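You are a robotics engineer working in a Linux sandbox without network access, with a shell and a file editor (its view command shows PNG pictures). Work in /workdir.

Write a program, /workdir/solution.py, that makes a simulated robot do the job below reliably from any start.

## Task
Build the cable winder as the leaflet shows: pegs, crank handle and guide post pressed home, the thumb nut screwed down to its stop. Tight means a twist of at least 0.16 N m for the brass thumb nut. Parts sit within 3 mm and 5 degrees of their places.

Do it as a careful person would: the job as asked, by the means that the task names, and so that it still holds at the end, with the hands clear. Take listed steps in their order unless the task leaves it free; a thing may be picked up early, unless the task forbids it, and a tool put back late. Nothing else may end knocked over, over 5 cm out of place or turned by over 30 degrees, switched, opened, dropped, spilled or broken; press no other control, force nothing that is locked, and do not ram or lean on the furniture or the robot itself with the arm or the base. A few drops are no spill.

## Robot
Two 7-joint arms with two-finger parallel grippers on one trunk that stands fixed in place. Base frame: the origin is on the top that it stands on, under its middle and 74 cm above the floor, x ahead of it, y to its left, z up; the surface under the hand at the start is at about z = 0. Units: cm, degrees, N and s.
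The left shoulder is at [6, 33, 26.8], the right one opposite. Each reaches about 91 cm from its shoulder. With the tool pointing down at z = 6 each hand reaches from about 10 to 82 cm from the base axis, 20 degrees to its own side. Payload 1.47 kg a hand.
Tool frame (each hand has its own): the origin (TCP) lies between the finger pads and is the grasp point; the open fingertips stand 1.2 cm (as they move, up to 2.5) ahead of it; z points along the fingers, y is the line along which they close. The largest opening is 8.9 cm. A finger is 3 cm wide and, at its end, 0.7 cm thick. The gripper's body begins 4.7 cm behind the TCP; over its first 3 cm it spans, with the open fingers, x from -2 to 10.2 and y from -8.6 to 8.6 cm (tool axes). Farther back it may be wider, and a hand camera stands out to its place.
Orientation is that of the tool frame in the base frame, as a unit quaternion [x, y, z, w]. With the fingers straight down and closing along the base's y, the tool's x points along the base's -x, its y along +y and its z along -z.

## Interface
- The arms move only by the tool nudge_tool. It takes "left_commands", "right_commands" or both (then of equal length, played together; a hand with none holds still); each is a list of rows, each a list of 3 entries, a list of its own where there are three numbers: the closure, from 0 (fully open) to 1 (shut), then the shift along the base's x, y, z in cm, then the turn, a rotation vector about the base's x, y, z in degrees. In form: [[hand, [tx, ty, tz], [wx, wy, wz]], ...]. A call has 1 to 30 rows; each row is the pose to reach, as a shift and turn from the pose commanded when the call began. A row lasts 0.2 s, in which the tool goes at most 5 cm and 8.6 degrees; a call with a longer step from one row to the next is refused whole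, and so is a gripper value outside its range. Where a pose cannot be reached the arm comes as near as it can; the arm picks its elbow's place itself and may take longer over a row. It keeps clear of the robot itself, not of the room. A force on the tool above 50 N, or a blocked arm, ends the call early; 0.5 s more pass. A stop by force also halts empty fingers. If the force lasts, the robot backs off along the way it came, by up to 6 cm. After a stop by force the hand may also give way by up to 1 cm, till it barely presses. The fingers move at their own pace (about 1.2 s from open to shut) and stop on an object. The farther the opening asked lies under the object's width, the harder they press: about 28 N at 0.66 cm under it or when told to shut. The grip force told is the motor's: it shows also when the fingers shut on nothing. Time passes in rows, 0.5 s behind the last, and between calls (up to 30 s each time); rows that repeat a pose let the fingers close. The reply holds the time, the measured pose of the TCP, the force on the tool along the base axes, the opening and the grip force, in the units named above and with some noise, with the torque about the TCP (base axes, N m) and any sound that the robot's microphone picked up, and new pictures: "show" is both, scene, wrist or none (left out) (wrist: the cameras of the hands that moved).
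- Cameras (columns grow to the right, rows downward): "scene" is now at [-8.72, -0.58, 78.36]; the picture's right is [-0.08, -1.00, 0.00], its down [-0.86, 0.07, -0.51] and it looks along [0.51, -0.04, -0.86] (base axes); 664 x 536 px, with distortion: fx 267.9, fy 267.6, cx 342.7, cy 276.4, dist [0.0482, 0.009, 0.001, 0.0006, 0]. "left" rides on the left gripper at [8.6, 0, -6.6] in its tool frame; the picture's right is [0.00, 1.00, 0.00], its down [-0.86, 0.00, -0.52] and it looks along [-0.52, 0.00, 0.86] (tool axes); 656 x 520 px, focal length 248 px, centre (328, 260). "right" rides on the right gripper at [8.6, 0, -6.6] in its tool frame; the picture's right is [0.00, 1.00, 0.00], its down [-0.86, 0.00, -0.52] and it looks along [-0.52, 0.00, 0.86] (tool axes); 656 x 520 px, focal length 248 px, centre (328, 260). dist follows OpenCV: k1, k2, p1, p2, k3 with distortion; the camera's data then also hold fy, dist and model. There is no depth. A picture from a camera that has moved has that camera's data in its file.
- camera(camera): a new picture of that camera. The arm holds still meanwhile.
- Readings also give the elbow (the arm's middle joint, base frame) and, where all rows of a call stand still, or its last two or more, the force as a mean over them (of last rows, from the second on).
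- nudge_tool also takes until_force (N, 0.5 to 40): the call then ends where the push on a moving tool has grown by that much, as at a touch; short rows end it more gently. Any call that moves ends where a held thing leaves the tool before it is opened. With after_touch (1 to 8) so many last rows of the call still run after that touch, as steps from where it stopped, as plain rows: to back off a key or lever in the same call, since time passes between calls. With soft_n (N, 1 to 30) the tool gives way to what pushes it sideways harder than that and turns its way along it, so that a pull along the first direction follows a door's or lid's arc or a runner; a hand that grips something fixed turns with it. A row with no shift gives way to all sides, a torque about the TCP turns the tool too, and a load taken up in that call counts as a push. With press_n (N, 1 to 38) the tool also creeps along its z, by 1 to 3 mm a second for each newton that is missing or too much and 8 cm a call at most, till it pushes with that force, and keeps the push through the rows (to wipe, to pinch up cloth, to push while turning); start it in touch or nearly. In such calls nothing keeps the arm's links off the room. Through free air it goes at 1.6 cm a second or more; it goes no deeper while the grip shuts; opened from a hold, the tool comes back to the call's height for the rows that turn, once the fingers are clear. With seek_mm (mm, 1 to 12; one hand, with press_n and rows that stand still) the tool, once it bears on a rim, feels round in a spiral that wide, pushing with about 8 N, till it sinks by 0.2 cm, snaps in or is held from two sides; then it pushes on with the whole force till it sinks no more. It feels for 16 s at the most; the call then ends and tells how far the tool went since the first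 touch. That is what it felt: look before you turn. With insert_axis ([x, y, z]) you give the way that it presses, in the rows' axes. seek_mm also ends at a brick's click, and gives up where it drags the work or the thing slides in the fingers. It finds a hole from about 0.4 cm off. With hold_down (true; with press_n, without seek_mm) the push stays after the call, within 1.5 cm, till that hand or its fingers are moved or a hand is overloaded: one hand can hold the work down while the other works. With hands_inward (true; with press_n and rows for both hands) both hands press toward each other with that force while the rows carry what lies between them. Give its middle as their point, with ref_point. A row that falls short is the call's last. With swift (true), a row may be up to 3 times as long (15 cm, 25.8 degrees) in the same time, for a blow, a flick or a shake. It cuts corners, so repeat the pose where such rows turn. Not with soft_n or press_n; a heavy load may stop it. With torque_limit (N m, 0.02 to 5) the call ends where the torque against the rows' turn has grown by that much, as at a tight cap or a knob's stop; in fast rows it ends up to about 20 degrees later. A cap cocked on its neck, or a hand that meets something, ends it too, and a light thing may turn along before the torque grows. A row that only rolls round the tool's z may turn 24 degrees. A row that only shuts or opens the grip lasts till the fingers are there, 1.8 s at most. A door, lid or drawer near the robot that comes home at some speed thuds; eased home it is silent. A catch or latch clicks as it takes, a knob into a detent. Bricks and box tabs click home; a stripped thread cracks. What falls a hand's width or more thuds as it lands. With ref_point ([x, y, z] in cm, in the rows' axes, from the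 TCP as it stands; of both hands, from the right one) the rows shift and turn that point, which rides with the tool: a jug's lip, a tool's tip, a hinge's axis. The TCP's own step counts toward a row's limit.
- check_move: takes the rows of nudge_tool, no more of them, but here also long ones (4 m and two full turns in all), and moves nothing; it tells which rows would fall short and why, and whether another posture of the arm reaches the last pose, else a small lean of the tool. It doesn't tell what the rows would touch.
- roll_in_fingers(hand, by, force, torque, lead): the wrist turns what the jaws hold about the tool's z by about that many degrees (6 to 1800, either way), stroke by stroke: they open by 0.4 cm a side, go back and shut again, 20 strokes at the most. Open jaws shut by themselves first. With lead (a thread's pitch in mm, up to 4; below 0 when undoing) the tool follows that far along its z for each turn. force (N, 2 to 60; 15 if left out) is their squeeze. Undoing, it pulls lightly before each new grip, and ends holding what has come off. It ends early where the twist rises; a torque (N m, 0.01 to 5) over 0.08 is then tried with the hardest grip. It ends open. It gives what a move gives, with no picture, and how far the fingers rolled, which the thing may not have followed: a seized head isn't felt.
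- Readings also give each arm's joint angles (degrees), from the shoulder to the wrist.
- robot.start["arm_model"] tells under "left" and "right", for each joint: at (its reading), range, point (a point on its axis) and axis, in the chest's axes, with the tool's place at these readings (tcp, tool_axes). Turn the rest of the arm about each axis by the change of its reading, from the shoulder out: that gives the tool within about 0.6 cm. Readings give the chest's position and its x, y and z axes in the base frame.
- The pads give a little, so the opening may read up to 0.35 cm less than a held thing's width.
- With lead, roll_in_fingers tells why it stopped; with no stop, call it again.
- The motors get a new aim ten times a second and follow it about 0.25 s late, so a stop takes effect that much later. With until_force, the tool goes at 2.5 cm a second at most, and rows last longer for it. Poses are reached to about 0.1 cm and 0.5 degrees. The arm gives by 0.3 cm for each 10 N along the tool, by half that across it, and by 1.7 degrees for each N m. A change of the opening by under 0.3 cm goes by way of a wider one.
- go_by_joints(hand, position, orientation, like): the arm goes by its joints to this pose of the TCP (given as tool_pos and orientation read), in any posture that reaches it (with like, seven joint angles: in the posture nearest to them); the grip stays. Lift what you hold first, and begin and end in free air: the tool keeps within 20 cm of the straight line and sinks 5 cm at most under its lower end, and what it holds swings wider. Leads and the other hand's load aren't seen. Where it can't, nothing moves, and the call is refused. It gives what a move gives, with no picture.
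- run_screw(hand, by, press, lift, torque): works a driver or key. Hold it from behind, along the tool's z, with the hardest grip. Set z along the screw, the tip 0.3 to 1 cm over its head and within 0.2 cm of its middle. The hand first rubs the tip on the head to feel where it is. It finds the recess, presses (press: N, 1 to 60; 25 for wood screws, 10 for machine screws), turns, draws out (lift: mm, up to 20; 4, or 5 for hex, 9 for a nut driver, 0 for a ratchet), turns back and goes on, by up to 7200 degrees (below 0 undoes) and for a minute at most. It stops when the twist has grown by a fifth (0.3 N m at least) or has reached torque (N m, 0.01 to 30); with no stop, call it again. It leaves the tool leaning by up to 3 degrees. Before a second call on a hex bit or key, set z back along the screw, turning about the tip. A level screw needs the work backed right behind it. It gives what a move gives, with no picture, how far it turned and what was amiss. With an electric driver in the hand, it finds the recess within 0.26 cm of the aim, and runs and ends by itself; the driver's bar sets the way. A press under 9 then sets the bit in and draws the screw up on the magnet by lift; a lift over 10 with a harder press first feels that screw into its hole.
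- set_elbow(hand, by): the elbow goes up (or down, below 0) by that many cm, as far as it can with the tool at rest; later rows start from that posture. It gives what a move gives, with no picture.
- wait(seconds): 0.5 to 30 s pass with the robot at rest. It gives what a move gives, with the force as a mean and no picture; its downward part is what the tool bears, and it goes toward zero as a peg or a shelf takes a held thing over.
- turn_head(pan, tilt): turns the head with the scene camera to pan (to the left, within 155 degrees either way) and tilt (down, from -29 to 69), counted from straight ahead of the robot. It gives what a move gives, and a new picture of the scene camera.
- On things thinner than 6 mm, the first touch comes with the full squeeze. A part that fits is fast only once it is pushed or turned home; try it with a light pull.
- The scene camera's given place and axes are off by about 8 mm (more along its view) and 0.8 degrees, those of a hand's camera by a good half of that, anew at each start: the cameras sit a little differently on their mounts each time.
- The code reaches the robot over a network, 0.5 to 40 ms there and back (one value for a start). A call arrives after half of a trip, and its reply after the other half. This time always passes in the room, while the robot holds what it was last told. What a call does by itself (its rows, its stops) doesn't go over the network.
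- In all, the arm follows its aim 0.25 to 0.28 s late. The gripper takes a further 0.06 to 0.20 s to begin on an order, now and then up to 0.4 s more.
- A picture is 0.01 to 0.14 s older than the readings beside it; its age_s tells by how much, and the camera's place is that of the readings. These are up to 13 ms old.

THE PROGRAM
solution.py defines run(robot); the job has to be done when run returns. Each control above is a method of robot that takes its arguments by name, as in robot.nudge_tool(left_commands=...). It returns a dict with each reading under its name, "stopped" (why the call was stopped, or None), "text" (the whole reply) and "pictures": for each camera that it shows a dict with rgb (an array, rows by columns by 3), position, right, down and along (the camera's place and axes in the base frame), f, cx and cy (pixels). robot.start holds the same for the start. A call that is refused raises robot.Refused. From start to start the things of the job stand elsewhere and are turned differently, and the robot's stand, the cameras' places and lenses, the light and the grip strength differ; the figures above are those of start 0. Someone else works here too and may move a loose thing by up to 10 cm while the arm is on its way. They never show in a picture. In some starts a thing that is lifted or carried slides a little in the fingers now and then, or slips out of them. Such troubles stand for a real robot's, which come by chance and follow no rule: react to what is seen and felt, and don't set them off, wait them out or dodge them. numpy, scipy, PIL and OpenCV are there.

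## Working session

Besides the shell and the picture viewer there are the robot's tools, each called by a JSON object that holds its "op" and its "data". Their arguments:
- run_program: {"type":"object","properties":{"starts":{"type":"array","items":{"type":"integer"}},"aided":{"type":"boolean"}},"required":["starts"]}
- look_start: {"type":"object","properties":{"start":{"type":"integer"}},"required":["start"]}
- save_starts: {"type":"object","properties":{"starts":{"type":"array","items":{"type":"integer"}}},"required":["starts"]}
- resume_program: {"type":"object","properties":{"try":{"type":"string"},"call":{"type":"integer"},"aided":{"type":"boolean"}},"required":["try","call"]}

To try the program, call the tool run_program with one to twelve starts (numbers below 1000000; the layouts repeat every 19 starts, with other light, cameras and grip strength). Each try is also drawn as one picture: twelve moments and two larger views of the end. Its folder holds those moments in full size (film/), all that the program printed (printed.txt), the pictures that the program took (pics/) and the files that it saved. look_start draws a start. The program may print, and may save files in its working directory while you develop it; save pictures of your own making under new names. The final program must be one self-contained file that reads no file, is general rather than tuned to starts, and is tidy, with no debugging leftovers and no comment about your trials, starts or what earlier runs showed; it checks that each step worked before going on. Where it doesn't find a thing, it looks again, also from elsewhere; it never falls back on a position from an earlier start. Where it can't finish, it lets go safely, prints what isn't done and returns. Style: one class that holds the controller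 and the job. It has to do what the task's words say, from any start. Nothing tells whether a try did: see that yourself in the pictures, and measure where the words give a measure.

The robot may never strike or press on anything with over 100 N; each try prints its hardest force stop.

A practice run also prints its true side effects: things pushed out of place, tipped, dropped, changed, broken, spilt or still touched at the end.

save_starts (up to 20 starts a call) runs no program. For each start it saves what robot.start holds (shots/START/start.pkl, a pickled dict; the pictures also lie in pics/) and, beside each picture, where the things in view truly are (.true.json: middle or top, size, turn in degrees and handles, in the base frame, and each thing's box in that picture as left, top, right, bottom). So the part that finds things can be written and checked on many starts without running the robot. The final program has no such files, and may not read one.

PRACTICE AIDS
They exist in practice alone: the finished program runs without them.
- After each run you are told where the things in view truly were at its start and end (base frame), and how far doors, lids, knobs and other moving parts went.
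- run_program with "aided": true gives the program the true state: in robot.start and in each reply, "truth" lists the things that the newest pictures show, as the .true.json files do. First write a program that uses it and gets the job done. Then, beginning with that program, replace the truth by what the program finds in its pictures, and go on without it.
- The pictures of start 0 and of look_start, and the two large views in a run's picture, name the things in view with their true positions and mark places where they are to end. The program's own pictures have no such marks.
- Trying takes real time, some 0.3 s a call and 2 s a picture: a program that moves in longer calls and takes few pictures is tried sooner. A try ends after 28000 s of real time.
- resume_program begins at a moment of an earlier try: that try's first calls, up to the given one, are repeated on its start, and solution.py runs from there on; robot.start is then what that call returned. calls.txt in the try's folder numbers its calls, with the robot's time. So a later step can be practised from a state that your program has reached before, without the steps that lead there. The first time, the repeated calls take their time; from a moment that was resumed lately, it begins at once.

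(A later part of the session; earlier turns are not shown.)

View /workdir/v/a.png

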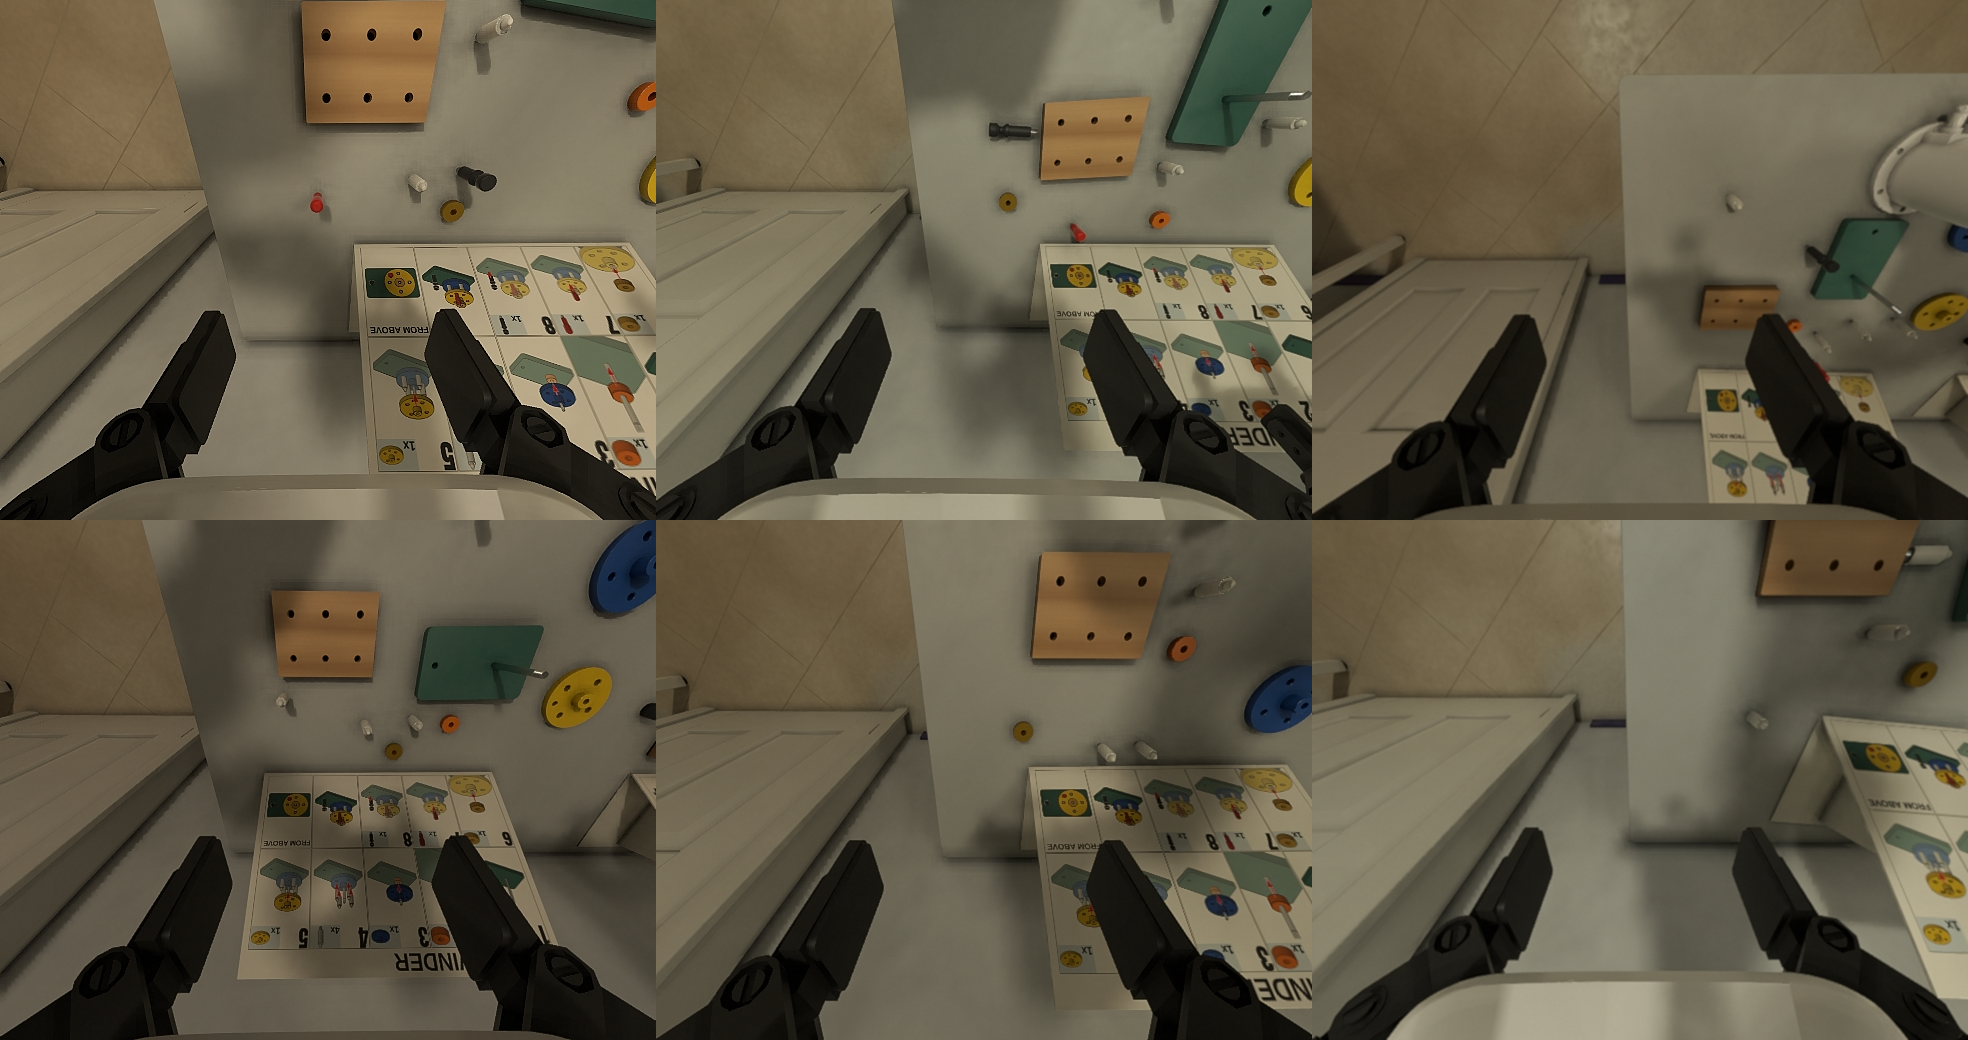

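```bash
mkdir -p /workdir/src; cd /workdir; cat > src/devbase.py <<'E'
import numpy as np, os, sys, pickle, time
from scipy.spatial.transform import Rotation as Rot
DOWN=Rot.from_quat([0,1,0,0])
def ori(yaw=0,tilt=0):
    # tilt>0: camera up
    return Rot.from_euler('z',yaw,degrees=True)*DOWN*Rot.from_euler('y',tilt,degrees=True)
class Rec:
    def __init__(s,robot):
        s._r=robot; s.start=robot.start; s.Refused=robot.Refused; s._n=0
        s._f=open('log.pkl','wb'); pickle.dump(('start',{},robot.start),s._f)
    def __getattr__(s,name):
        f=getattr(s._r,name)
        def g(*a,**k):
            r=f(*a,**k); s._n+=1
            pickle.dump((name,k,r),s._f); s._f.flush()
            return r
        return g
class B:
    def __init__(s,robot):
        s.r=Rec(robot); s.last=robot.start; s.g={'left':0,'right':0}
        s.cmd={h:s.pose(h) for h in s.g}
    def pose(s,h):
        return np.array(s.last[h+'_tool_pos']),Rot.from_quat(s.last[h+'_orientation'])
    def go(s,h,p=None,R=None,g=None,show=None,step=4,hold=0,d=None,**k):
        p0,R0=s.cmd[h]
        R=R0 if R is None else R
        if d is not None: p=p0+d
        p=p0 if p is None else np.array(p,float)
        if g is not None: s.g[h]=g
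        d=p-p0; w=np.degrees((R*R0.inv()).as_rotvec())
        n=int(max(1,np.ceil(np.linalg.norm(d)/step),np.ceil(np.linalg.norm(w)/8)))
        rows=[[s.g[h],(d*i/n).tolist(),(w*i/n).tolist()] for i in range(1,n+1)]
        rows+=[rows[-1]]*hold
        if show: k['show']=show
        s.last=s.r.nudge_tool(**{h+'_commands':rows},**k)
        s.cmd[h]=(p,R)
        L=s.last
        if L['stopped'] or 'press_n' in k or 'soft_n' in k: s.cmd[h]=s.pose(h)
        print(s.r._n,h,np.round(p,2),L[h+'_tool_pos'],'F',L[h+'_wrist_force'],'T',L[h+'_wrist_torque'],'w',L[h+'_grip_width'],L[h+'_grip_force'],L['stopped'] or '',s.extra(L))
        return L
    def extra(s,L):
        return ' | '.join(l for l in L['text'].split('\n') if not l.startswith(('left_','right_','chest','head pan','clock','left joints','right joints')))
    def check(s,h,poses):
        p0,R0=s.cmd[h]
        rows=[[s.g[h],(np.array(p)-p0).tolist(),np.degrees((R*R0.inv()).as_rotvec()).tolist()] for p,R in poses]
        return s.r.check_move(**{h+'_commands':rows})
E
cat > solution.py <<'E'
import sys; sys.path.insert(0,'/workdir/src')
from devbase import *
def run(robot):
    t0=time.time()
    b=B(robot)
    print(robot.start['truth'])
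    b.go('left',[30,35,30],ori())
    for p in ([2.3,-11.3,5],[9.1,-9.9,6],[15,-27,5],[7.9,-5,6],[12,0,8],[60,-60,5]):
        for yaw in (0,90):
            r=b.check('right',[([p[0],p[1],20],ori(yaw)),(p,ori(yaw))])
            print(p,yaw,{k:v for k,v in r.items() if k!='pictures'})
    print('t',time.time()-t0)
    # finger length
    b.go('right',[44,-24,15],ori())
    for g in (0,.3,.6,.75,.85,1):
        b.go('right',[44,-24,4],g=g,hold=5,show='wrist')
        b.go('right',d=[0,0,-4],step=.2,until_force=3)
        b.last=b.r.wait(seconds=.5); print(b.last['right_tool_pos'],b.last['right_wrist_force'])
    print('t',time.time()-t0)
    b.go('right',[44,-24,18],g=0)
    for p,yaw,tilt in (([36,-8,15],0,0),([32,-2,15],50,0),([28,-2,15],100,0),([32,-12,15],-50,0),([28,-12,15],-100,0),([25,-8,15],0,20),([20,-8,12],-90,0),([20,-15,12],-60,30)):
        b.go('right',p,ori(yaw,tilt),show='wrist')
    b.go('right',[35,-30,25],ori())
    b.go('left',[35,15,20],ori())
    for p,yaw,tilt in (([36,13,7],0,0),([33,16,7],70,0),([33,10,8],-70,0),([30,20,8],90,0),([21,13,7],0,0),([19,16,7],90,0),([20,8,7],-90,0)):
        b.go('left',p,ori(yaw,tilt),show='wrist')
    b.go('left',[30,25,25],ori())
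    b.last=b.r.turn_head(pan=0,tilt=69)
    print('t',time.time()-t0)
    print(b.last['truth'])
E
```

```text
(no output)
```

{"op": "run_program", "data": {"starts": [0], "aided": true}}

```text
start 0: the program ran to its end; ended at 90 s after 52 calls; force stops 0; side effects: none; picture: runs/003_start0/film.png
truly, at the start (base frame, cm): winder foot middle [32.9, -4.5, 5.8], turned -105.0 degrees; orange bearing ring middle [21.5, 5.0, 0.6], turned -130.0 degrees; blue disc middle [18.6, 13.9, 1.6], turned 94.0 degrees; yellow disc middle [33.5, 13.2, 1.3], turned -67.0 degrees; winding peg middle [15.9, -20.3, 2.7], turned 177.0 degrees; winding peg middle [39.0, -16.5, 2.7], turned 4.0 degrees; winding peg middle [21.9, -21.5, 2.7], turned -85.0 degrees; winding peg middle [19.5, -30.3, 2.7], turned 29.0 degrees; brass thumb nut middle [28.7, 25.9, 0.7], turned 137.0 degrees; red crank handle middle [39.2, -31.5, 2.7], turned 130.0 degrees; black guide post middle [14.7, -5.5, 3.6], turned 97.0 degrees; peg block middle [31.5, -24.5, 0.9], turned -90.0 degrees; cable winder leaflet middle [61.3, -5.7, 13.3], turned -89.0 degrees; black fuse cap middle [41.5, 28.5, 1.3], turned 90.0 degrees; ceramic fuse middle [42.8, 35.5, 2.0], turned 90.0 degrees; light switch rocker middle [73.5, -47.0, 45.3], turned to 7.0 degrees (shut -7.0, open 7.0)
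truly, at the end (base frame, cm): winder foot middle [32.9, -4.5, 5.8], turned -105.0 degrees; orange bearing ring middle [21.5, 5.0, 0.6], turned -130.0 degrees; blue disc middle [18.6, 13.9, 1.6], turned 94.0 degrees; yellow disc middle [33.5, 13.2, 1.3], turned -67.0 degrees; winding peg middle [15.9, -20.3, 2.7], turned 177.0 degrees; winding peg middle [39.0, -16.5, 2.7], turned 4.0 degrees; winding peg middle [21.9, -21.5, 2.7], turned -85.0 degrees; winding peg middle [19.5, -30.3, 2.7], turned 29.0 degrees; brass thumb nut middle [28.7, 25.9, 0.7], turned 137.0 degrees; red crank handle middle [39.2, -31.5, 2.7], turned 130.0 degrees; black guide post middle [14.7, -5.5, 3.6], turned 97.0 degrees; peg block middle [31.5, -24.5, 0.9], turned -90.0 degrees; black fuse cap middle [41.5, 28.5, 1.3], turned 90.0 degrees; green blanking plug middle [39.8, 42.0, 2.4], turned 90.0 degrees; silver battery charger middle [39.8, 51.0, 3.4], turned 90.0 degrees; cable winder leaflet middle [61.3, -5.7, 13.3], turned -89.0 degrees
truly, parts that move: light switch rocker turns from -7 (shut) to 7 (open) degrees: 7 at the start, 7 to 7 on the way, 7 at the end
F [0.0, 0.2, 0.0] T [-0.01, -0.01, 0.0] w 8.88 0.0  
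49 left [19. 16.  7.] [19.17, 15.91, 6.88] F [0.4, 0.7, -0.7] T [0.02, 0.0, 0.02] w 8.88 0.2  
50 left [20.  8.  7.] [20.09, 7.92, 6.88] F [1.3, -0.1, 0.4] T [0.0, -0.02, -0.05] w 8.88 0.1  
51 left [30. 25. 25.] [29.94, 24.84, 24.89] F [0.9, 0.1, 0.3] T [0.0, -0.01, 0.03] w 8.88 0.1  
t 44.923521518707275
[{'name': 'winder foot', 'centre': [32.9, -4.5, 5.8], 'size': [15.6, 9.6, 11.6], 'yaw': -105.0, 'tilt': 0, 'foot_top_z': [0.0, 11.6]}, {'name': 'orange bearing ring', 'centre': [21.5, 5.0, 0.6], 'size': [2.8, 2.7, 1.2], 'yaw': -130.0, 'tilt': 0, 'foot_top_z': [0.0, 1.2]}, {'name': 'blue disc', 'centre': [18.6, 13.9, 1.6], 'size': [9.2, 9.2, 3.2], 'yaw': 94.0, 'tilt': 0, 'foot_top_z': [0.0, 3.2]}, {'name': 'yellow disc', 'centre': [33.5, 13.2, 1.3], 'size': [9.2, 9.2, 2.5], 'yaw': -67.0, 'tilt': 0, 'foot_top_z': [0.0, 2.5]}, {'name': 'winding peg', 'centre': [15.9, -20.3, 2.7], 'size': [1.4, 1.4, 5.3], 'yaw': 177.0, 'tilt': 0, 'foot_top_z': [0.0, 5.3]}, {'name': 'winding peg', 'centre': [39.0, -16.5, 2.7], 'size': [1.4, 1.4, 5.3], 'yaw': 4.0, 'tilt': 0, 'foot_top_z': [0.0, 5.3]}, {'name': 'winding peg', 'centre': [21.9, -21.5, 2.7], 'size': [1.4, 1.4, 5.3], 'yaw': -85.0, 'tilt': 0, 'foot_top_z': [0.0, 5.3]}, {'name': 'winding peg', 'centre': [19.5, -30.3, 2.7], 'size': [1.4, 1.4, 5.3], 'yaw': 29.0, 'tilt': 0, 'foot_top_z': [0.0, 5.3]}, {'name': 'brass thumb nut', 'centre': [28.7, 25.9, 0.7], 'size': [3.0, 2.9, 1.4], 'yaw': 137.0, 'tilt': 0, 'foot_top_z': [0.0, 1.4]}, {'name': 'red crank handle', 'centre': [39.2, -31.5, 2.7], 'size': [1.6, 1.6, 5.3], 'yaw': 130.0, 'tilt': 0, 'foot_top_z': [0.0, 5.3]}, {'name': 'black guide post', 'centre': [14.7, -5.5, 3.6], 'size': [1.8, 1.8, 7.1], 'yaw': 97.0, 'tilt': 0, 'foot_top_z': [0.0, 7.1]}, {'name': 'peg block', 'centre': [31.5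, -24.5, 0.9], 'size': [13.6, 10.0, 1.8], 'yaw': -90.0, 'tilt': 0, 'foot_top_z': [0.0, 1.8]}, {'name': 'black fuse cap', 'centre': [41.5, 28.5, 1.3], 'size': [2.4, 2.4, 2.6], 'yaw': 90.0, 'tilt': 0, 'foot_top_z': [0.0, 2.6]}, {'name': 'green blanking plug', 'centre': [39.8, 42.0, 2.4], 'size': [3.6, 3.6, 3.8], 'yaw': 90.0, 'tilt': 0, 'foot_top_z': [0.5, 4.3]}, {'name': 'silver battery charger', 'centre': [39.8, 51.0, 3.4], 'size': [6.2, 5.0, 5.7], 'yaw': 90.0, 'tilt': 0, 'foot_top_z': [0.5, 6.2]}, {'name': 'cable winder leaflet', 'centre': [61.3, -5.7, 13.3], 'size': [42.0, 19.3, 26.5], 'yaw': -89.0, 'tilt': 0, 'foot_top_z': [0.0, 26.5]}]
```

```bash
cd /workdir; ls runs; cut -c1-900 runs/*3_start0/printed.txt | head -16
```

```text
002_start0
003_start0
[{'name': 'winder foot', 'centre': [32.9, -4.5, 5.8], 'size': [15.6, 9.6, 11.6], 'yaw': -105.0, 'tilt': 0, 'foot_top_z': [0.0, 11.6]}, {'name': 'orange bearing ring', 'centre': [21.5, 5.0, 0.6], 'size': [2.8, 2.7, 1.2], 'yaw': -130.0, 'tilt': 0, 'foot_top_z': [0.0, 1.2]}, {'name': 'blue disc', 'centre': [18.6, 13.9, 1.6], 'size': [9.2, 9.2, 3.2], 'yaw': 94.0, 'tilt': 0, 'foot_top_z': [0.0, 3.2]}, {'name': 'yellow disc', 'centre': [33.5, 13.2, 1.3], 'size': [9.2, 9.2, 2.5], 'yaw': -67.0, 'tilt': 0, 'foot_top_z': [0.0, 2.5]}, {'name': 'winding peg', 'centre': [15.9, -20.3, 2.7], 'size': [1.4, 1.4, 5.3], 'yaw': 177.0, 'tilt': 0, 'foot_top_z': [0.0, 5.3]}, {'name': 'winding peg', 'centre': [39.0, -16.5, 2.7], 'size': [1.4, 1.4, 5.3], 'yaw': 4.0, 'tilt': 0, 'foot_top_z': [0.0, 5.3]}, {'name': 'winding peg', 'centre': [21.9, -21.5, 2.7], 'size': [1.4, 1.4, 5.3], 'yaw': -85.0, 'tilt': 0, 'foot_
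1 left [30. 35. 30.] [30.18, 34.85, 29.91] F [0.0, 0.5, 0.5] T [0.01, -0.02, 0.02] w 8.88 0.1  
[2.3, -11.3, 5] 0 {'stopped': None, 'text': 'every row is in reach', 'every row is in reach': '', 'truth': [{'name': 'winder foot', 'centre': [32.9, -4.5, 5.8], 'size': [15.6, 9.6, 11.6], 'yaw': -105.0, 'tilt': 0, 'foot_top_z': [0.0, 11.6]}, {'name': 'orange bearing ring', 'centre': [21.5, 5.0, 0.6], 'size': [2.8, 2.7, 1.2], 'yaw': -130.0, 'tilt': 0, 'foot_top_z': [0.0, 1.2]}, {'name': 'blue disc', 'centre': [18.6, 13.9, 1.6], 'size': [9.2, 9.2, 3.2], 'yaw': 94.0, 'tilt': 0, 'foot_top_z': [0.0, 3.2]}, {'name': 'yellow disc', 'centre': [33.5, 13.2, 1.3], 'size': [9.2, 9.2, 2.5], 'yaw': -67.0, 'tilt': 0, 'foot_top_z': [0.0, 2.5]}, {'name': 'winding peg', 'centre': [15.9, -20.3, 2.7], 'size': [1.4, 1.4, 5.3], 'yaw': 177.0, 'tilt': 0, 'foot_top_z': [0.0, 5.3]}, {'name': 'winding peg', 'centre': [39.0, -16.5, 2.7], 'size': [1.4, 1.4, 5.3], 'yaw': 4.0, 'tilt': 0, 'foot_top_z': [0.0, 5.3]}, {'n
[2.3, -11.3, 5] 90 {'stopped': None, 'text': 'every row is in reach', 'every row is in reach': '', 'truth': [{'name': 'winder foot', 'centre': [32.9, -4.5, 5.8], 'size': [15.6, 9.6, 11.6], 'yaw': -105.0, 'tilt': 0, 'foot_top_z': [0.0, 11.6]}, {'name': 'orange bearing ring', 'centre': [21.5, 5.0, 0.6], 'size': [2.8, 2.7, 1.2], 'yaw': -130.0, 'tilt': 0, 'foot_top_z': [0.0, 1.2]}, {'name': 'blue disc', 'centre': [18.6, 13.9, 1.6], 'size': [9.2, 9.2, 3.2], 'yaw': 94.0, 'tilt': 0, 'foot_top_z': [0.0, 3.2]}, {'name': 'yellow disc', 'centre': [33.5, 13.2, 1.3], 'size': [9.2, 9.2, 2.5], 'yaw': -67.0, 'tilt': 0, 'foot_top_z': [0.0, 2.5]}, {'name': 'winding peg', 'centre': [15.9, -20.3, 2.7], 'size': [1.4, 1.4, 5.3], 'yaw': 177.0, 'tilt': 0, 'foot_top_z': [0.0, 5.3]}, {'name': 'winding peg', 'centre': [39.0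, -16.5, 2.7], 'size': [1.4, 1.4, 5.3], 'yaw': 4.0, 'tilt': 0, 'foot_top_z': [0.0, 5.3]}, {'
[9.1, -9.9, 6] 0 {'stopped': None, 'text': 'every row is in reach', 'every row is in reach': '', 'truth': [{'name': 'winder foot', 'centre': [32.9, -4.5, 5.8], 'size': [15.6, 9.6, 11.6], 'yaw': -105.0, 'tilt': 0, 'foot_top_z': [0.0, 11.6]}, {'name': 'orange bearing ring', 'centre': [21.5, 5.0, 0.6], 'size': [2.8, 2.7, 1.2], 'yaw': -130.0, 'tilt': 0, 'foot_top_z': [0.0, 1.2]}, {'name': 'blue disc', 'centre': [18.6, 13.9, 1.6], 'size': [9.2, 9.2, 3.2], 'yaw': 94.0, 'tilt': 0, 'foot_top_z': [0.0, 3.2]}, {'name': 'yellow disc', 'centre': [33.5, 13.2, 1.3], 'size': [9.2, 9.2, 2.5], 'yaw': -67.0, 'tilt': 0, 'foot_top_z': [0.0, 2.5]}, {'name': 'winding peg', 'centre': [15.9, -20.3, 2.7], 'size': [1.4, 1.4, 5.3], 'yaw': 177.0, 'tilt': 0, 'foot_top_z': [0.0, 5.3]}, {'name': 'winding peg', 'centre': [39.0, -16.5, 2.7], 'size': [1.4, 1.4, 5.3], 'yaw': 4.0, 'tilt': 0, 'foot_top_z': [0.0, 5.3]}, {'na
[9.1, -9.9, 6] 90 {'stopped': None, 'text': 'every row is in reach', 'every row is in reach': '', 'truth': [{'name': 'winder foot', 'centre': [32.9, -4.5, 5.8], 'size': [15.6, 9.6, 11.6], 'yaw': -105.0, 'tilt': 0, 'foot_top_z': [0.0, 11.6]}, {'name': 'orange bearing ring', 'centre': [21.5, 5.0, 0.6], 'size': [2.8, 2.7, 1.2], 'yaw': -130.0, 'tilt': 0, 'foot_top_z': [0.0, 1.2]}, {'name': 'blue disc', 'centre': [18.6, 13.9, 1.6], 'size': [9.2, 9.2, 3.2], 'yaw': 94.0, 'tilt': 0, 'foot_top_z': [0.0, 3.2]}, {'name': 'yellow disc', 'centre': [33.5, 13.2, 1.3], 'size': [9.2, 9.2, 2.5], 'yaw': -67.0, 'tilt': 0, 'foot_top_z': [0.0, 2.5]}, {'name': 'winding peg', 'centre': [15.9, -20.3, 2.7], 'size': [1.4, 1.4, 5.3], 'yaw': 177.0, 'tilt': 0, 'foot_top_z': [0.0, 5.3]}, {'name': 'winding peg', 'centre': [39.0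, -16.5, 2.7], 'size': [1.4, 1.4, 5.3], 'yaw': 4.0, 'tilt': 0, 'foot_top_z': [0.0, 5.3]}, {'n
[15, -27, 5] 0 {'stopped': None, 'text': "right hand would fall short: row 1, 2 (row 1: the arm would meet the robot's body; short by 6.1 cm and 0.0 degrees; no clear posture reaches the last pose from here)", 'right hand would fall short': "row 1, 2 (row 1: the arm would meet the robot's body; short by 6.1 cm and 0.0 degrees; no clear posture reaches the last pose from here)", 'truth': [{'name': 'winder foot', 'centre': [32.9, -4.5, 5.8], 'size': [15.6, 9.6, 11.6], 'yaw': -105.0, 'tilt': 0, 'foot_top_z': [0.0, 11.6]}, {'name': 'orange bearing ring', 'centre': [21.5, 5.0, 0.6], 'size': [2.8, 2.7, 1.2], 'yaw': -130.0, 'tilt': 0, 'foot_top_z': [0.0, 1.2]}, {'name': 'blue disc', 'centre': [18.6, 13.9, 1.6], 'size': [9.2, 9.2, 3.2], 'yaw': 94.0, 'tilt': 0, 'foot_top_z': [0.0, 3.2]}, {'name': 'yellow disc', 'centre': [33.5, 13.2, 1.3], 'size': [9.2, 9.2, 2.5], 'yaw': -67.0, 'tilt': 0, 'foot_t
[15, -27, 5] 90 {'stopped': None, 'text': "right hand would fall short: row 1, 2 (row 1: the arm would meet the robot's body; short by 3.1 cm and 10.0 degrees; no clear posture reaches the last pose from here)", 'right hand would fall short': "row 1, 2 (row 1: the arm would meet the robot's body; short by 3.1 cm and 10.0 degrees; no clear posture reaches the last pose from here)", 'truth': [{'name': 'winder foot', 'centre': [32.9, -4.5, 5.8], 'size': [15.6, 9.6, 11.6], 'yaw': -105.0, 'tilt': 0, 'foot_top_z': [0.0, 11.6]}, {'name': 'orange bearing ring', 'centre': [21.5, 5.0, 0.6], 'size': [2.8, 2.7, 1.2], 'yaw': -130.0, 'tilt': 0, 'foot_top_z': [0.0, 1.2]}, {'name': 'blue disc', 'centre': [18.6, 13.9, 1.6], 'size': [9.2, 9.2, 3.2], 'yaw': 94.0, 'tilt': 0, 'foot_top_z': [0.0, 3.2]}, {'name': 'yellow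 disc', 'centre': [33.5, 13.2, 1.3], 'size': [9.2, 9.2, 2.5], 'yaw': -67.0, 'tilt': 0, 'foo
[7.9, -5, 6] 0 {'stopped': None, 'text': 'every row is in reach', 'every row is in reach': '', 'truth': [{'name': 'winder foot', 'centre': [32.9, -4.5, 5.8], 'size': [15.6, 9.6, 11.6], 'yaw': -105.0, 'tilt': 0, 'foot_top_z': [0.0, 11.6]}, {'name': 'orange bearing ring', 'centre': [21.5, 5.0, 0.6], 'size': [2.8, 2.7, 1.2], 'yaw': -130.0, 'tilt': 0, 'foot_top_z': [0.0, 1.2]}, {'name': 'blue disc', 'centre': [18.6, 13.9, 1.6], 'size': [9.2, 9.2, 3.2], 'yaw': 94.0, 'tilt': 0, 'foot_top_z': [0.0, 3.2]}, {'name': 'yellow disc', 'centre': [33.5, 13.2, 1.3], 'size': [9.2, 9.2, 2.5], 'yaw': -67.0, 'tilt': 0, 'foot_top_z': [0.0, 2.5]}, {'name': 'winding peg', 'centre': [15.9, -20.3, 2.7], 'size': [1.4, 1.4, 5.3], 'yaw': 177.0, 'tilt': 0, 'foot_top_z': [0.0, 5.3]}, {'name': 'winding peg', 'centre': [39.0, -16.5, 2.7], 'size': [1.4, 1.4, 5.3], 'yaw': 4.0, 'tilt': 0, 'foot_top_z': [0.0, 5.3]}, {'name
[7.9, -5, 6] 90 {'stopped': None, 'text': 'every row is in reach', 'every row is in reach': '', 'truth': [{'name': 'winder foot', 'centre': [32.9, -4.5, 5.8], 'size': [15.6, 9.6, 11.6], 'yaw': -105.0, 'tilt': 0, 'foot_top_z': [0.0, 11.6]}, {'name': 'orange bearing ring', 'centre': [21.5, 5.0, 0.6], 'size': [2.8, 2.7, 1.2], 'yaw': -130.0, 'tilt': 0, 'foot_top_z': [0.0, 1.2]}, {'name': 'blue disc', 'centre': [18.6, 13.9, 1.6], 'size': [9.2, 9.2, 3.2], 'yaw': 94.0, 'tilt': 0, 'foot_top_z': [0.0, 3.2]}, {'name': 'yellow disc', 'centre': [33.5, 13.2, 1.3], 'size': [9.2, 9.2, 2.5], 'yaw': -67.0, 'tilt': 0, 'foot_top_z': [0.0, 2.5]}, {'name': 'winding peg', 'centre': [15.9, -20.3, 2.7], 'size': [1.4, 1.4, 5.3], 'yaw': 177.0, 'tilt': 0, 'foot_top_z': [0.0, 5.3]}, {'name': 'winding peg', 'centre': [39.0, -16.5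, 2.7], 'size': [1.4, 1.4, 5.3], 'yaw': 4.0, 'tilt': 0, 'foot_top_z': [0.0, 5.3]}, {'nam
[12, 0, 8] 0 {'stopped': None, 'text': 'every row is in reach', 'every row is in reach': '', 'truth': [{'name': 'winder foot', 'centre': [32.9, -4.5, 5.8], 'size': [15.6, 9.6, 11.6], 'yaw': -105.0, 'tilt': 0, 'foot_top_z': [0.0, 11.6]}, {'name': 'orange bearing ring', 'centre': [21.5, 5.0, 0.6], 'size': [2.8, 2.7, 1.2], 'yaw': -130.0, 'tilt': 0, 'foot_top_z': [0.0, 1.2]}, {'name': 'blue disc', 'centre': [18.6, 13.9, 1.6], 'size': [9.2, 9.2, 3.2], 'yaw': 94.0, 'tilt': 0, 'foot_top_z': [0.0, 3.2]}, {'name': 'yellow disc', 'centre': [33.5, 13.2, 1.3], 'size': [9.2, 9.2, 2.5], 'yaw': -67.0, 'tilt': 0, 'foot_top_z': [0.0, 2.5]}, {'name': 'winding peg', 'centre': [15.9, -20.3, 2.7], 'size': [1.4, 1.4, 5.3], 'yaw': 177.0, 'tilt': 0, 'foot_top_z': [0.0, 5.3]}, {'name': 'winding peg', 'centre': [39.0, -16.5, 2.7], 'size': [1.4, 1.4, 5.3], 'yaw': 4.0, 'tilt': 0, 'foot_top_z': [0.0, 5.3]}, {'name':
[12, 0, 8] 90 {'stopped': None, 'text': 'every row is in reach', 'every row is in reach': '', 'truth': [{'name': 'winder foot', 'centre': [32.9, -4.5, 5.8], 'size': [15.6, 9.6, 11.6], 'yaw': -105.0, 'tilt': 0, 'foot_top_z': [0.0, 11.6]}, {'name': 'orange bearing ring', 'centre': [21.5, 5.0, 0.6], 'size': [2.8, 2.7, 1.2], 'yaw': -130.0, 'tilt': 0, 'foot_top_z': [0.0, 1.2]}, {'name': 'blue disc', 'centre': [18.6, 13.9, 1.6], 'size': [9.2, 9.2, 3.2], 'yaw': 94.0, 'tilt': 0, 'foot_top_z': [0.0, 3.2]}, {'name': 'yellow disc', 'centre': [33.5, 13.2, 1.3], 'size': [9.2, 9.2, 2.5], 'yaw': -67.0, 'tilt': 0, 'foot_top_z': [0.0, 2.5]}, {'name': 'winding peg', 'centre': [15.9, -20.3, 2.7], 'size': [1.4, 1.4, 5.3], 'yaw': 177.0, 'tilt': 0, 'foot_top_z': [0.0, 5.3]}, {'name': 'winding peg', 'centre': [39.0, -16.5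, 2.7], 'size': [1.4, 1.4, 5.3], 'yaw': 4.0, 'tilt': 0, 'foot_top_z': [0.0, 5.3]}, {'name'
[60, -60, 5] 0 {'stopped': None, 'text': 'every row is in reach', 'every row is in reach': '', 'truth': [{'name': 'winder foot', 'centre': [32.9, -4.5, 5.8], 'size': [15.6, 9.6, 11.6], 'yaw': -105.0, 'tilt': 0, 'foot_top_z': [0.0, 11.6]}, {'name': 'orange bearing ring', 'centre': [21.5, 5.0, 0.6], 'size': [2.8, 2.7, 1.2], 'yaw': -130.0, 'tilt': 0, 'foot_top_z': [0.0, 1.2]}, {'name': 'blue disc', 'centre': [18.6, 13.9, 1.6], 'size': [9.2, 9.2, 3.2], 'yaw': 94.0, 'tilt': 0, 'foot_top_z': [0.0, 3.2]}, {'name': 'yellow disc', 'centre': [33.5, 13.2, 1.3], 'size': [9.2, 9.2, 2.5], 'yaw': -67.0, 'tilt': 0, 'foot_top_z': [0.0, 2.5]}, {'name': 'winding peg', 'centre': [15.9, -20.3, 2.7], 'size': [1.4, 1.4, 5.3], 'yaw': 177.0, 'tilt': 0, 'foot_top_z': [0.0, 5.3]}, {'name': 'winding peg', 'centre': [39.0, -16.5, 2.7], 'size': [1.4, 1.4, 5.3], 'yaw': 4.0, 'tilt': 0, 'foot_top_z': [0.0, 5.3]}, {'name
[60, -60, 5] 90 {'stopped': None, 'text': 'right hand would fall short: row 1, 2 (row 1: joint 7 at its end (1 is at the shoulder); short by 22.6 cm and 48.0 degrees; another posture of the arm reaches the last pose)', 'right hand would fall short': 'row 1, 2 (row 1: joint 7 at its end (1 is at the shoulder); short by 22.6 cm and 48.0 degrees; another posture of the arm reaches the last pose)', 'truth': [{'name': 'winder foot', 'centre': [32.9, -4.5, 5.8], 'size': [15.6, 9.6, 11.6], 'yaw': -105.0, 'tilt': 0, 'foot_top_z': [0.0, 11.6]}, {'name': 'orange bearing ring', 'centre': [21.5, 5.0, 0.6], 'size': [2.8, 2.7, 1.2], 'yaw': -130.0, 'tilt': 0, 'foot_top_z': [0.0, 1.2]}, {'name': 'blue disc', 'centre': [18.6, 13.9, 1.6], 'size': [9.2, 9.2, 3.2], 'yaw': 94.0, 'tilt': 0, 'foot_top_z': [0.0, 3.2]}, {'name':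 'yellow disc', 'centre': [33.5, 13.2, 1.3], 'size': [9.2, 9.2, 2.5], 'yaw': -67.0, '
t 2.3982462882995605
14 right [ 44. -24.  15.] [44.06, -24.2, 15.23] F [0.1, 0.1, -0.2] T [-0.03, 0.0, 0.01] w 8.9 0.0  
```

```bash
cd /workdir; sed -n 16,60p runs/003_start0/printed.txt | cut -c1-260 | grep -v "^\[{"; cat > src/rl.py <<'E'
import pickle, numpy as np, glob
from scipy.spatial.transform import Rotation as Rot
def load(run):
    f=open(glob.glob(f'/workdir/runs/{int(run):03d}_*/log.pkl')[0],'rb'); L=[]
    while True:
        try: L.append(pickle.load(f))
        except Exception: break
    return L
E
python3 - <<'E'
import sys; sys.path.insert(0,'/workdir/src')
from rl import *
L=load(3)
for i,(n,k,r) in enumerate(L):
    for h,p in r.get('pictures',{}).items():
        if h=='scene': continue
        R=Rot.from_quat(r[h+'_orientation']).as_matrix()
        C=np.array([p['right'],p['down'],p['along']]).T
        mount=np.array([[0,1,0],[-.856,0,-.517],[-.517,0,.856]]).T
        Rt=C@mount.T
        tp=p['position']-Rt@[8.64,0,-6.6]
        print(i,h,np.round(np.array(r[h+'_tool_pos'])-tp,2),np.round(np.degrees(Rot.from_matrix(R.T@C).as_euler('zyx')),2),np.round(R.T@(p['position']-r[h+'_tool_pos']),2),p['age_s'],r[h+'_grip_width'])
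E
```

```text
14 right [ 44. -24.  15.] [44.06, -24.2, 15.23] F [0.1, 0.1, -0.2] T [-0.03, 0.0, 0.01] w 8.9 0.0  
15 right [ 44. -24.   4.] [43.97, -24.24, 4.13] F [-0.2, 0.5, -0.4] T [-0.02, 0.03, -0.03] w 8.9 0.1  
16 right [ 44. -24.   0.] [44.01, -24.05, 1.24] F [0.1, -0.4, -0.1] T [0.01, -0.01, 0.0] w 8.9 0.2 stopped in row 16 (right hand): the force on the tool changed by as much as was asked; the commanded pose now lies on the row's line, as far along as the tool go
[43.99, -24.04, 1.24] [0.1, -0.1, 0.4]
18 right [ 44. -24.   4.] [44.05, -23.93, 4.01] F [0.2, -0.3, -0.5] T [0.03, -0.03, 0.02] w 6.19 0.1  
19 right [ 44. -24.   0.] [43.96, -24.03, 2.08] F [0.4, -0.3, 0.8] T [0.06, 0.04, -0.01] w 6.19 0.0 stopped in row 12 (right hand): the force on the tool changed by as much as was asked; the commanded pose now lies on the row's line, as far along as the tool g
[43.95, -24.02, 2.08] [-0.4, -1.0, 0.4]
21 right [ 44. -24.   4.] [44.07, -23.96, 3.97] F [0.2, -0.1, 0.0] T [0.01, 0.01, -0.06] w 3.64 0.1  
22 right [ 44. -24.   0.] [43.97, -24.0, 2.48] F [0.5, -0.5, 0.6] T [-0.01, -0.02, 0.0] w 3.64 0.1 stopped in row 10 (right hand): the force on the tool changed by as much as was asked; the commanded pose now lies on the row's line, as far along as the tool go
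[43.96, -24.0, 2.48] [-0.2, -0.1, 0.6]
24 right [ 44. -24.   4.] [43.91, -23.94, 3.94] F [0.4, 0.5, 0.2] T [-0.05, 0.01, 0.03] w 2.2 0.1  
25 right [ 44. -24.   0.] [44.07, -24.01, 2.53] F [0.1, 0.3, -0.1] T [0.01, 0.02, 0.02] w 2.2 0.0 stopped in row 9 (right hand): the force on the tool changed by as much as was asked; the commanded pose now lies on the row's line, as far along as the tool got 
[43.95, -23.98, 2.54] [-0.8, 0.4, 0.0]
27 right [ 44. -24.   4.] [43.91, -23.87, 3.94] F [-0.8, 0.5, -0.1] T [-0.01, -0.01, -0.01] w 1.31 0.0  
28 right [ 44. -24.   0.] [43.99, -23.96, 2.53] F [0.8, 0.1, 0.4] T [0.0, -0.01, -0.02] w 1.31 0.6 stopped in row 9 (right hand): the force on the tool changed by as much as was asked; the commanded pose now lies on the row's line, as far along as the tool got
[44.03, -23.88, 2.52] [0.3, 0.0, 0.8]
30 right [ 44. -24.   4.] [44.0, -23.96, 3.96] F [0.6, -0.2, 0.6] T [-0.01, -0.02, 0.03] w 0.01 22.3  
31 right [ 44. -24.   0.] [43.96, -23.93, 2.44] F [0.0, -0.9, 0.2] T [0.01, 0.01, 0.02] w 0.01 22.8 stopped in row 10 (right hand): the force on the tool changed by as much as was asked; the commanded pose now lies on the row's line, as far along as the tool g
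[43.96, -23.93, 2.44] [0.7, 0.3, 0.0]
t 17.44149947166443
33 right [ 44. -24.  18.] [44.06, -23.85, 18.08] F [-0.6, -0.1, 0.0] T [-0.01, 0.01, 0.0] w 8.7 0.0  
34 right [36. -8. 15.] [36.16, -7.94, 14.91] F [-0.4, 0.8, -0.2] T [0.02, -0.03, 0.05] w 8.85 0.1  
35 right [32. -2. 15.] [32.11, -2.08, 14.95] F [0.3, 1.1, 0.3] T [0.02, 0.05, 0.0] w 8.85 0.0  
36 right [28. -2. 15.] [28.0, -2.03, 15.01] F [0.4, -0.1, 0.0] T [-0.01, 0.01, 0.01] w 8.85 0.1  
37 right [ 32. -12.  15.] [31.99, -12.12, 15.0] F [0.1, -0.3, 0.0] T [0.07, 0.01, -0.01] w 8.85 0.1  
38 right [ 28. -12.  15.] [27.95, -12.04, 14.94] F [0.5, 0.0, 0.5] T [0.0, -0.01, -0.05] w 8.85 0.1  
39 right [25. -8. 15.] [25.01, -8.04, 15.11] F [0.1, 0.5, -0.5] T [-0.02, -0.02, 0.0] w 8.85 0.0  
40 right [20. -8. 12.] [20.04, -8.04, 11.93] F [0.6, 0.1, -0.7] T [-0.03, 0.02, 0.01] w 8.85 0.1  
41 right [ 20. -15.  12.] [20.01, -15.09, 11.88] F [0.6, -0.4, 0.2] T [0.01, 0.01, 0.02] w 8.85 0.0  
42 right [ 35. -30.  25.] [35.39, -30.07, 24.88] F [0.2, 0.5, 0.2] T [-0.01, 0.02, -0.01] w 8.85 0.1  
43 left [35. 15. 20.] [35.18, 14.88, 19.7] F [-0.5, 0.0, -0.2] T [0.03, -0.03, -0.01] w 8.88 0.0  
44 left [36. 13.  7.] [36.0, 12.97, 7.01] F [0.0, -0.8, 0.9] T [0.0, 0.01, 0.02] w 8.88 0.1  
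45 left [33. 16.  7.] [33.21, 15.87, 7.0] F [0.4, -0.1, 0.0] T [0.01, 0.0, -0.01] w 8.88 0.1  
46 left [33. 10.  8.] [33.16, 9.88, 7.86] F [-0.1, 0.1, -0.2] T [-0.04, 0.02, 0.0] w 8.88 0.0  
47 left [30. 20.  8.] [30.15, 19.82, 7.89] F [0.1, -0.5, 0.8] T [-0.01, 0.0, -0.01] w 8.88 0.0  
48 left [21. 13.  7.] [21.14, 12.88, 6.76] F [0.0, 0.2, 0.0] T [-0.01, -0.01, 0.0] w 8.88 0.0  
49 left [19. 16.  7.] [19.17, 15.91, 6.88] F [0.4, 0.7, -0.7] T [0.02, 0.0, 0.02] w 8.88 0.2  
50 left [20.  8.  7.] [20.09, 7.92, 6.88] F [1.3, -0.1, 0.4] T [0.0, -0.02, -0.05] w 8.88 0.1  
51 left [30. 25. 25.] [29.94, 24.84, 24.89] F [0.9, 0.1, 0.3] T [0.0, -0.01, 0.03] w 8.88 0.1  
t 44.923521518707275
0 right [-0.   -0.1  -0.07] [ 9.003e+01 -3.118e+01  2.000e-02] [ 8.64  0.11 -6.66] 0.032 8.9
0 left [-0.02 -0.04  0.07] [ 9.012e+01 -3.115e+01  5.000e-02] [ 8.62  0.06 -6.53] 0.032 8.88
15 right [-0.   -0.11 -0.03] [ 9.001e+01 -3.116e+01  3.000e-02] [ 8.64  0.11 -6.63] 0.05 8.9
18 right [ 0.02 -0.1  -0.05] [ 9.004e+01 -3.116e+01  2.000e-02] [ 8.66  0.1  -6.65] 0.041 6.19
21 right [ 0.03 -0.09 -0.06] [ 9.004e+01 -3.108e+01 -2.000e-02] [ 8.66  0.09 -6.67] 0.046 3.64
24 right [-0.02 -0.11 -0.06] [ 9.001e+01 -3.109e+01 -1.000e-02] [ 8.62  0.11 -6.67] 0.051 2.2
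27 right [-0.02 -0.08 -0.05] [ 9.013e+01 -3.110e+01  6.000e-02] [ 8.62  0.1  -6.65] 0.039 1.31
30 right [ 0.01 -0.1  -0.07] [ 9.000e+01 -3.108e+01 -1.000e-02] [ 8.65  0.1  -6.68] 0.024 0.01
34 right [ 0.02 -0.1  -0.04] [ 9.007e+01 -3.109e+01  1.000e-02] [ 8.66  0.1  -6.65] 0.031 8.85
35 right [-0.04 -0.12 -0.06] [ 9.009e+01 -3.121e+01  9.000e-02] [ 8.53  0.06 -6.65] 0.032 8.85
36 right [-0.03 -0.1  -0.06] [ 9.004e+01 -3.111e+01  1.000e-02] [ 8.55 -0.05 -6.67] 0.023 8.85
37 right [ 0.03 -0.11 -0.04] [ 9.016e+01 -3.110e+01  6.000e-02] [ 8.74  0.07 -6.65] 0.03 8.85
38 right [ 0.01 -0.09 -0.09] [ 9.002e+01 -3.121e+01  6.000e-02] [ 8.73 -0.02 -6.67] 0.031 8.85
39 right [ 0.02 -0.08 -0.01] [ 9.010e+01 -3.117e+01  9.000e-02] [ 8.67  0.1  -6.6 ] 0.044 8.85
40 right [-0.   -0.07 -0.04] [ 9.014e+01 -3.121e+01  7.000e-02] [ 8.72  0.02 -6.62] 0.047 8.85
41 right [ 0.02 -0.09 -0.05] [ 9.00e+01 -3.12e+01 -3.00e-02] [ 8.75  0.02 -6.59] 0.048 8.85
44 left [-0.03 -0.04  0.04] [ 9.012e+01 -3.112e+01  6.000e-02] [ 8.61  0.05 -6.56] 0.03 8.88
45 left [-0.02 -0.04  0.04] [ 9.004e+01 -3.112e+01  4.000e-02] [ 8.6   0.01 -6.56] 0.032 8.88
46 left [-0.02 -0.05  0.03] [ 9.004e+01 -3.111e+01  1.000e-02] [ 8.68  0.04 -6.57] 0.021 8.88
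47 left [-0.01 -0.02  0.05] [ 9.002e+01 -3.117e+01  1.000e-02] [ 8.62 -0.01 -6.55] 0.039 8.88
48 left [-0.01 -0.06  0.05] [ 90.03 -31.13   0.1 ] [ 8.63  0.07 -6.55] 0.047 8.88
49 left [-0.02 -0.05  0.04] [ 9.007e+01 -3.113e+01 -3.000e-02] [ 8.59 -0.02 -6.56] 0.05 8.88
50 left [-0.03 -0.04  0.05] [ 9.005e+01 -3.112e+01  9.000e-02] [ 8.68  0.04 -6.55] 0.025 8.88
```

```bash
cd /workdir; cat >> src/rl.py <<'E'
import cv2
def sheet(ims,path,cols=3,scale=1):
    ims=[cv2.resize(im,None,fx=scale,fy=scale,interpolation=cv2.INTER_CUBIC if scale>1 else cv2.INTER_AREA) if scale!=1 else im for im in ims]
    h=max(i.shape[0] for i in ims); w=max(i.shape[1] for i in ims)
    W=np.zeros((h*((len(ims)+cols-1)//cols),w*cols,3),np.uint8)
    for i,im in enumerate(ims): W[h*(i//cols):h*(i//cols)+im.shape[0],w*(i%cols):w*(i%cols)+im.shape[1]]=im
    cv2.imwrite(path,W[:,:,::-1])
def pic(L,i,h=None):
    P=L[i][2]['pictures']; return P[h] if h else list(P.values())[0]
E
python3 - <<'E'
import sys; sys.path.insert(0,'/workdir/src')
from rl import *
L=load(3)
sheet([pic(L,i)['rgb'] for i in (21,27,36,39,40,41,44,47,49)],'v/a.png')
print(L[16][2]['text'])
E
```

```text
clock: 10.1
left_tool_pos: [30.19, 34.83, 29.91]
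left_orientation: [-0.001, 1.0, 0.0, 0.0]
left_wrist_force: [0.7, -0.1, -0.1]
left_wrist_torque: [0.02, 0.0, 0.01]
left_grip_width: 8.88
left_grip_force: 0.1
left_joint angles: [38.0, -55.7, -26.3, 142.5, -21.5, 90.3, -157.6]
left_elbow: [-9.74, 47.92, 47.54]
right_tool_pos: [44.01, -24.05, 1.24]
right_orientation: [0.0, 1.0, 0.0, 0.0]
right_wrist_force: [0.1, -0.4, -0.1]
right_wrist_torque: [0.01, -0.01, 0.0]
right_grip_width: 8.9
right_grip_force: 0.2
right_joint angles: [128.4, -25.7, -120.2, 142.6, -45.0, 31.9, -134.2]
right_elbow: [19.0, -41.95, 52.21]
right joints allow a turn about the tool's z of: [330.0, -50.0]
chest position: [-0.0, -0.01, 26.81]
chest axes: [[1.0, 0.0, 0.0], [0.0, 1.0, 0.0], [0.0, 0.0, 1.0]]
head pan, tilt: [-4.6, 59.1]
stopped in row 16 (right hand): the force on the tool changed by as much as was asked; the commanded pose now lies on the row's line, as far along as the tool got
```

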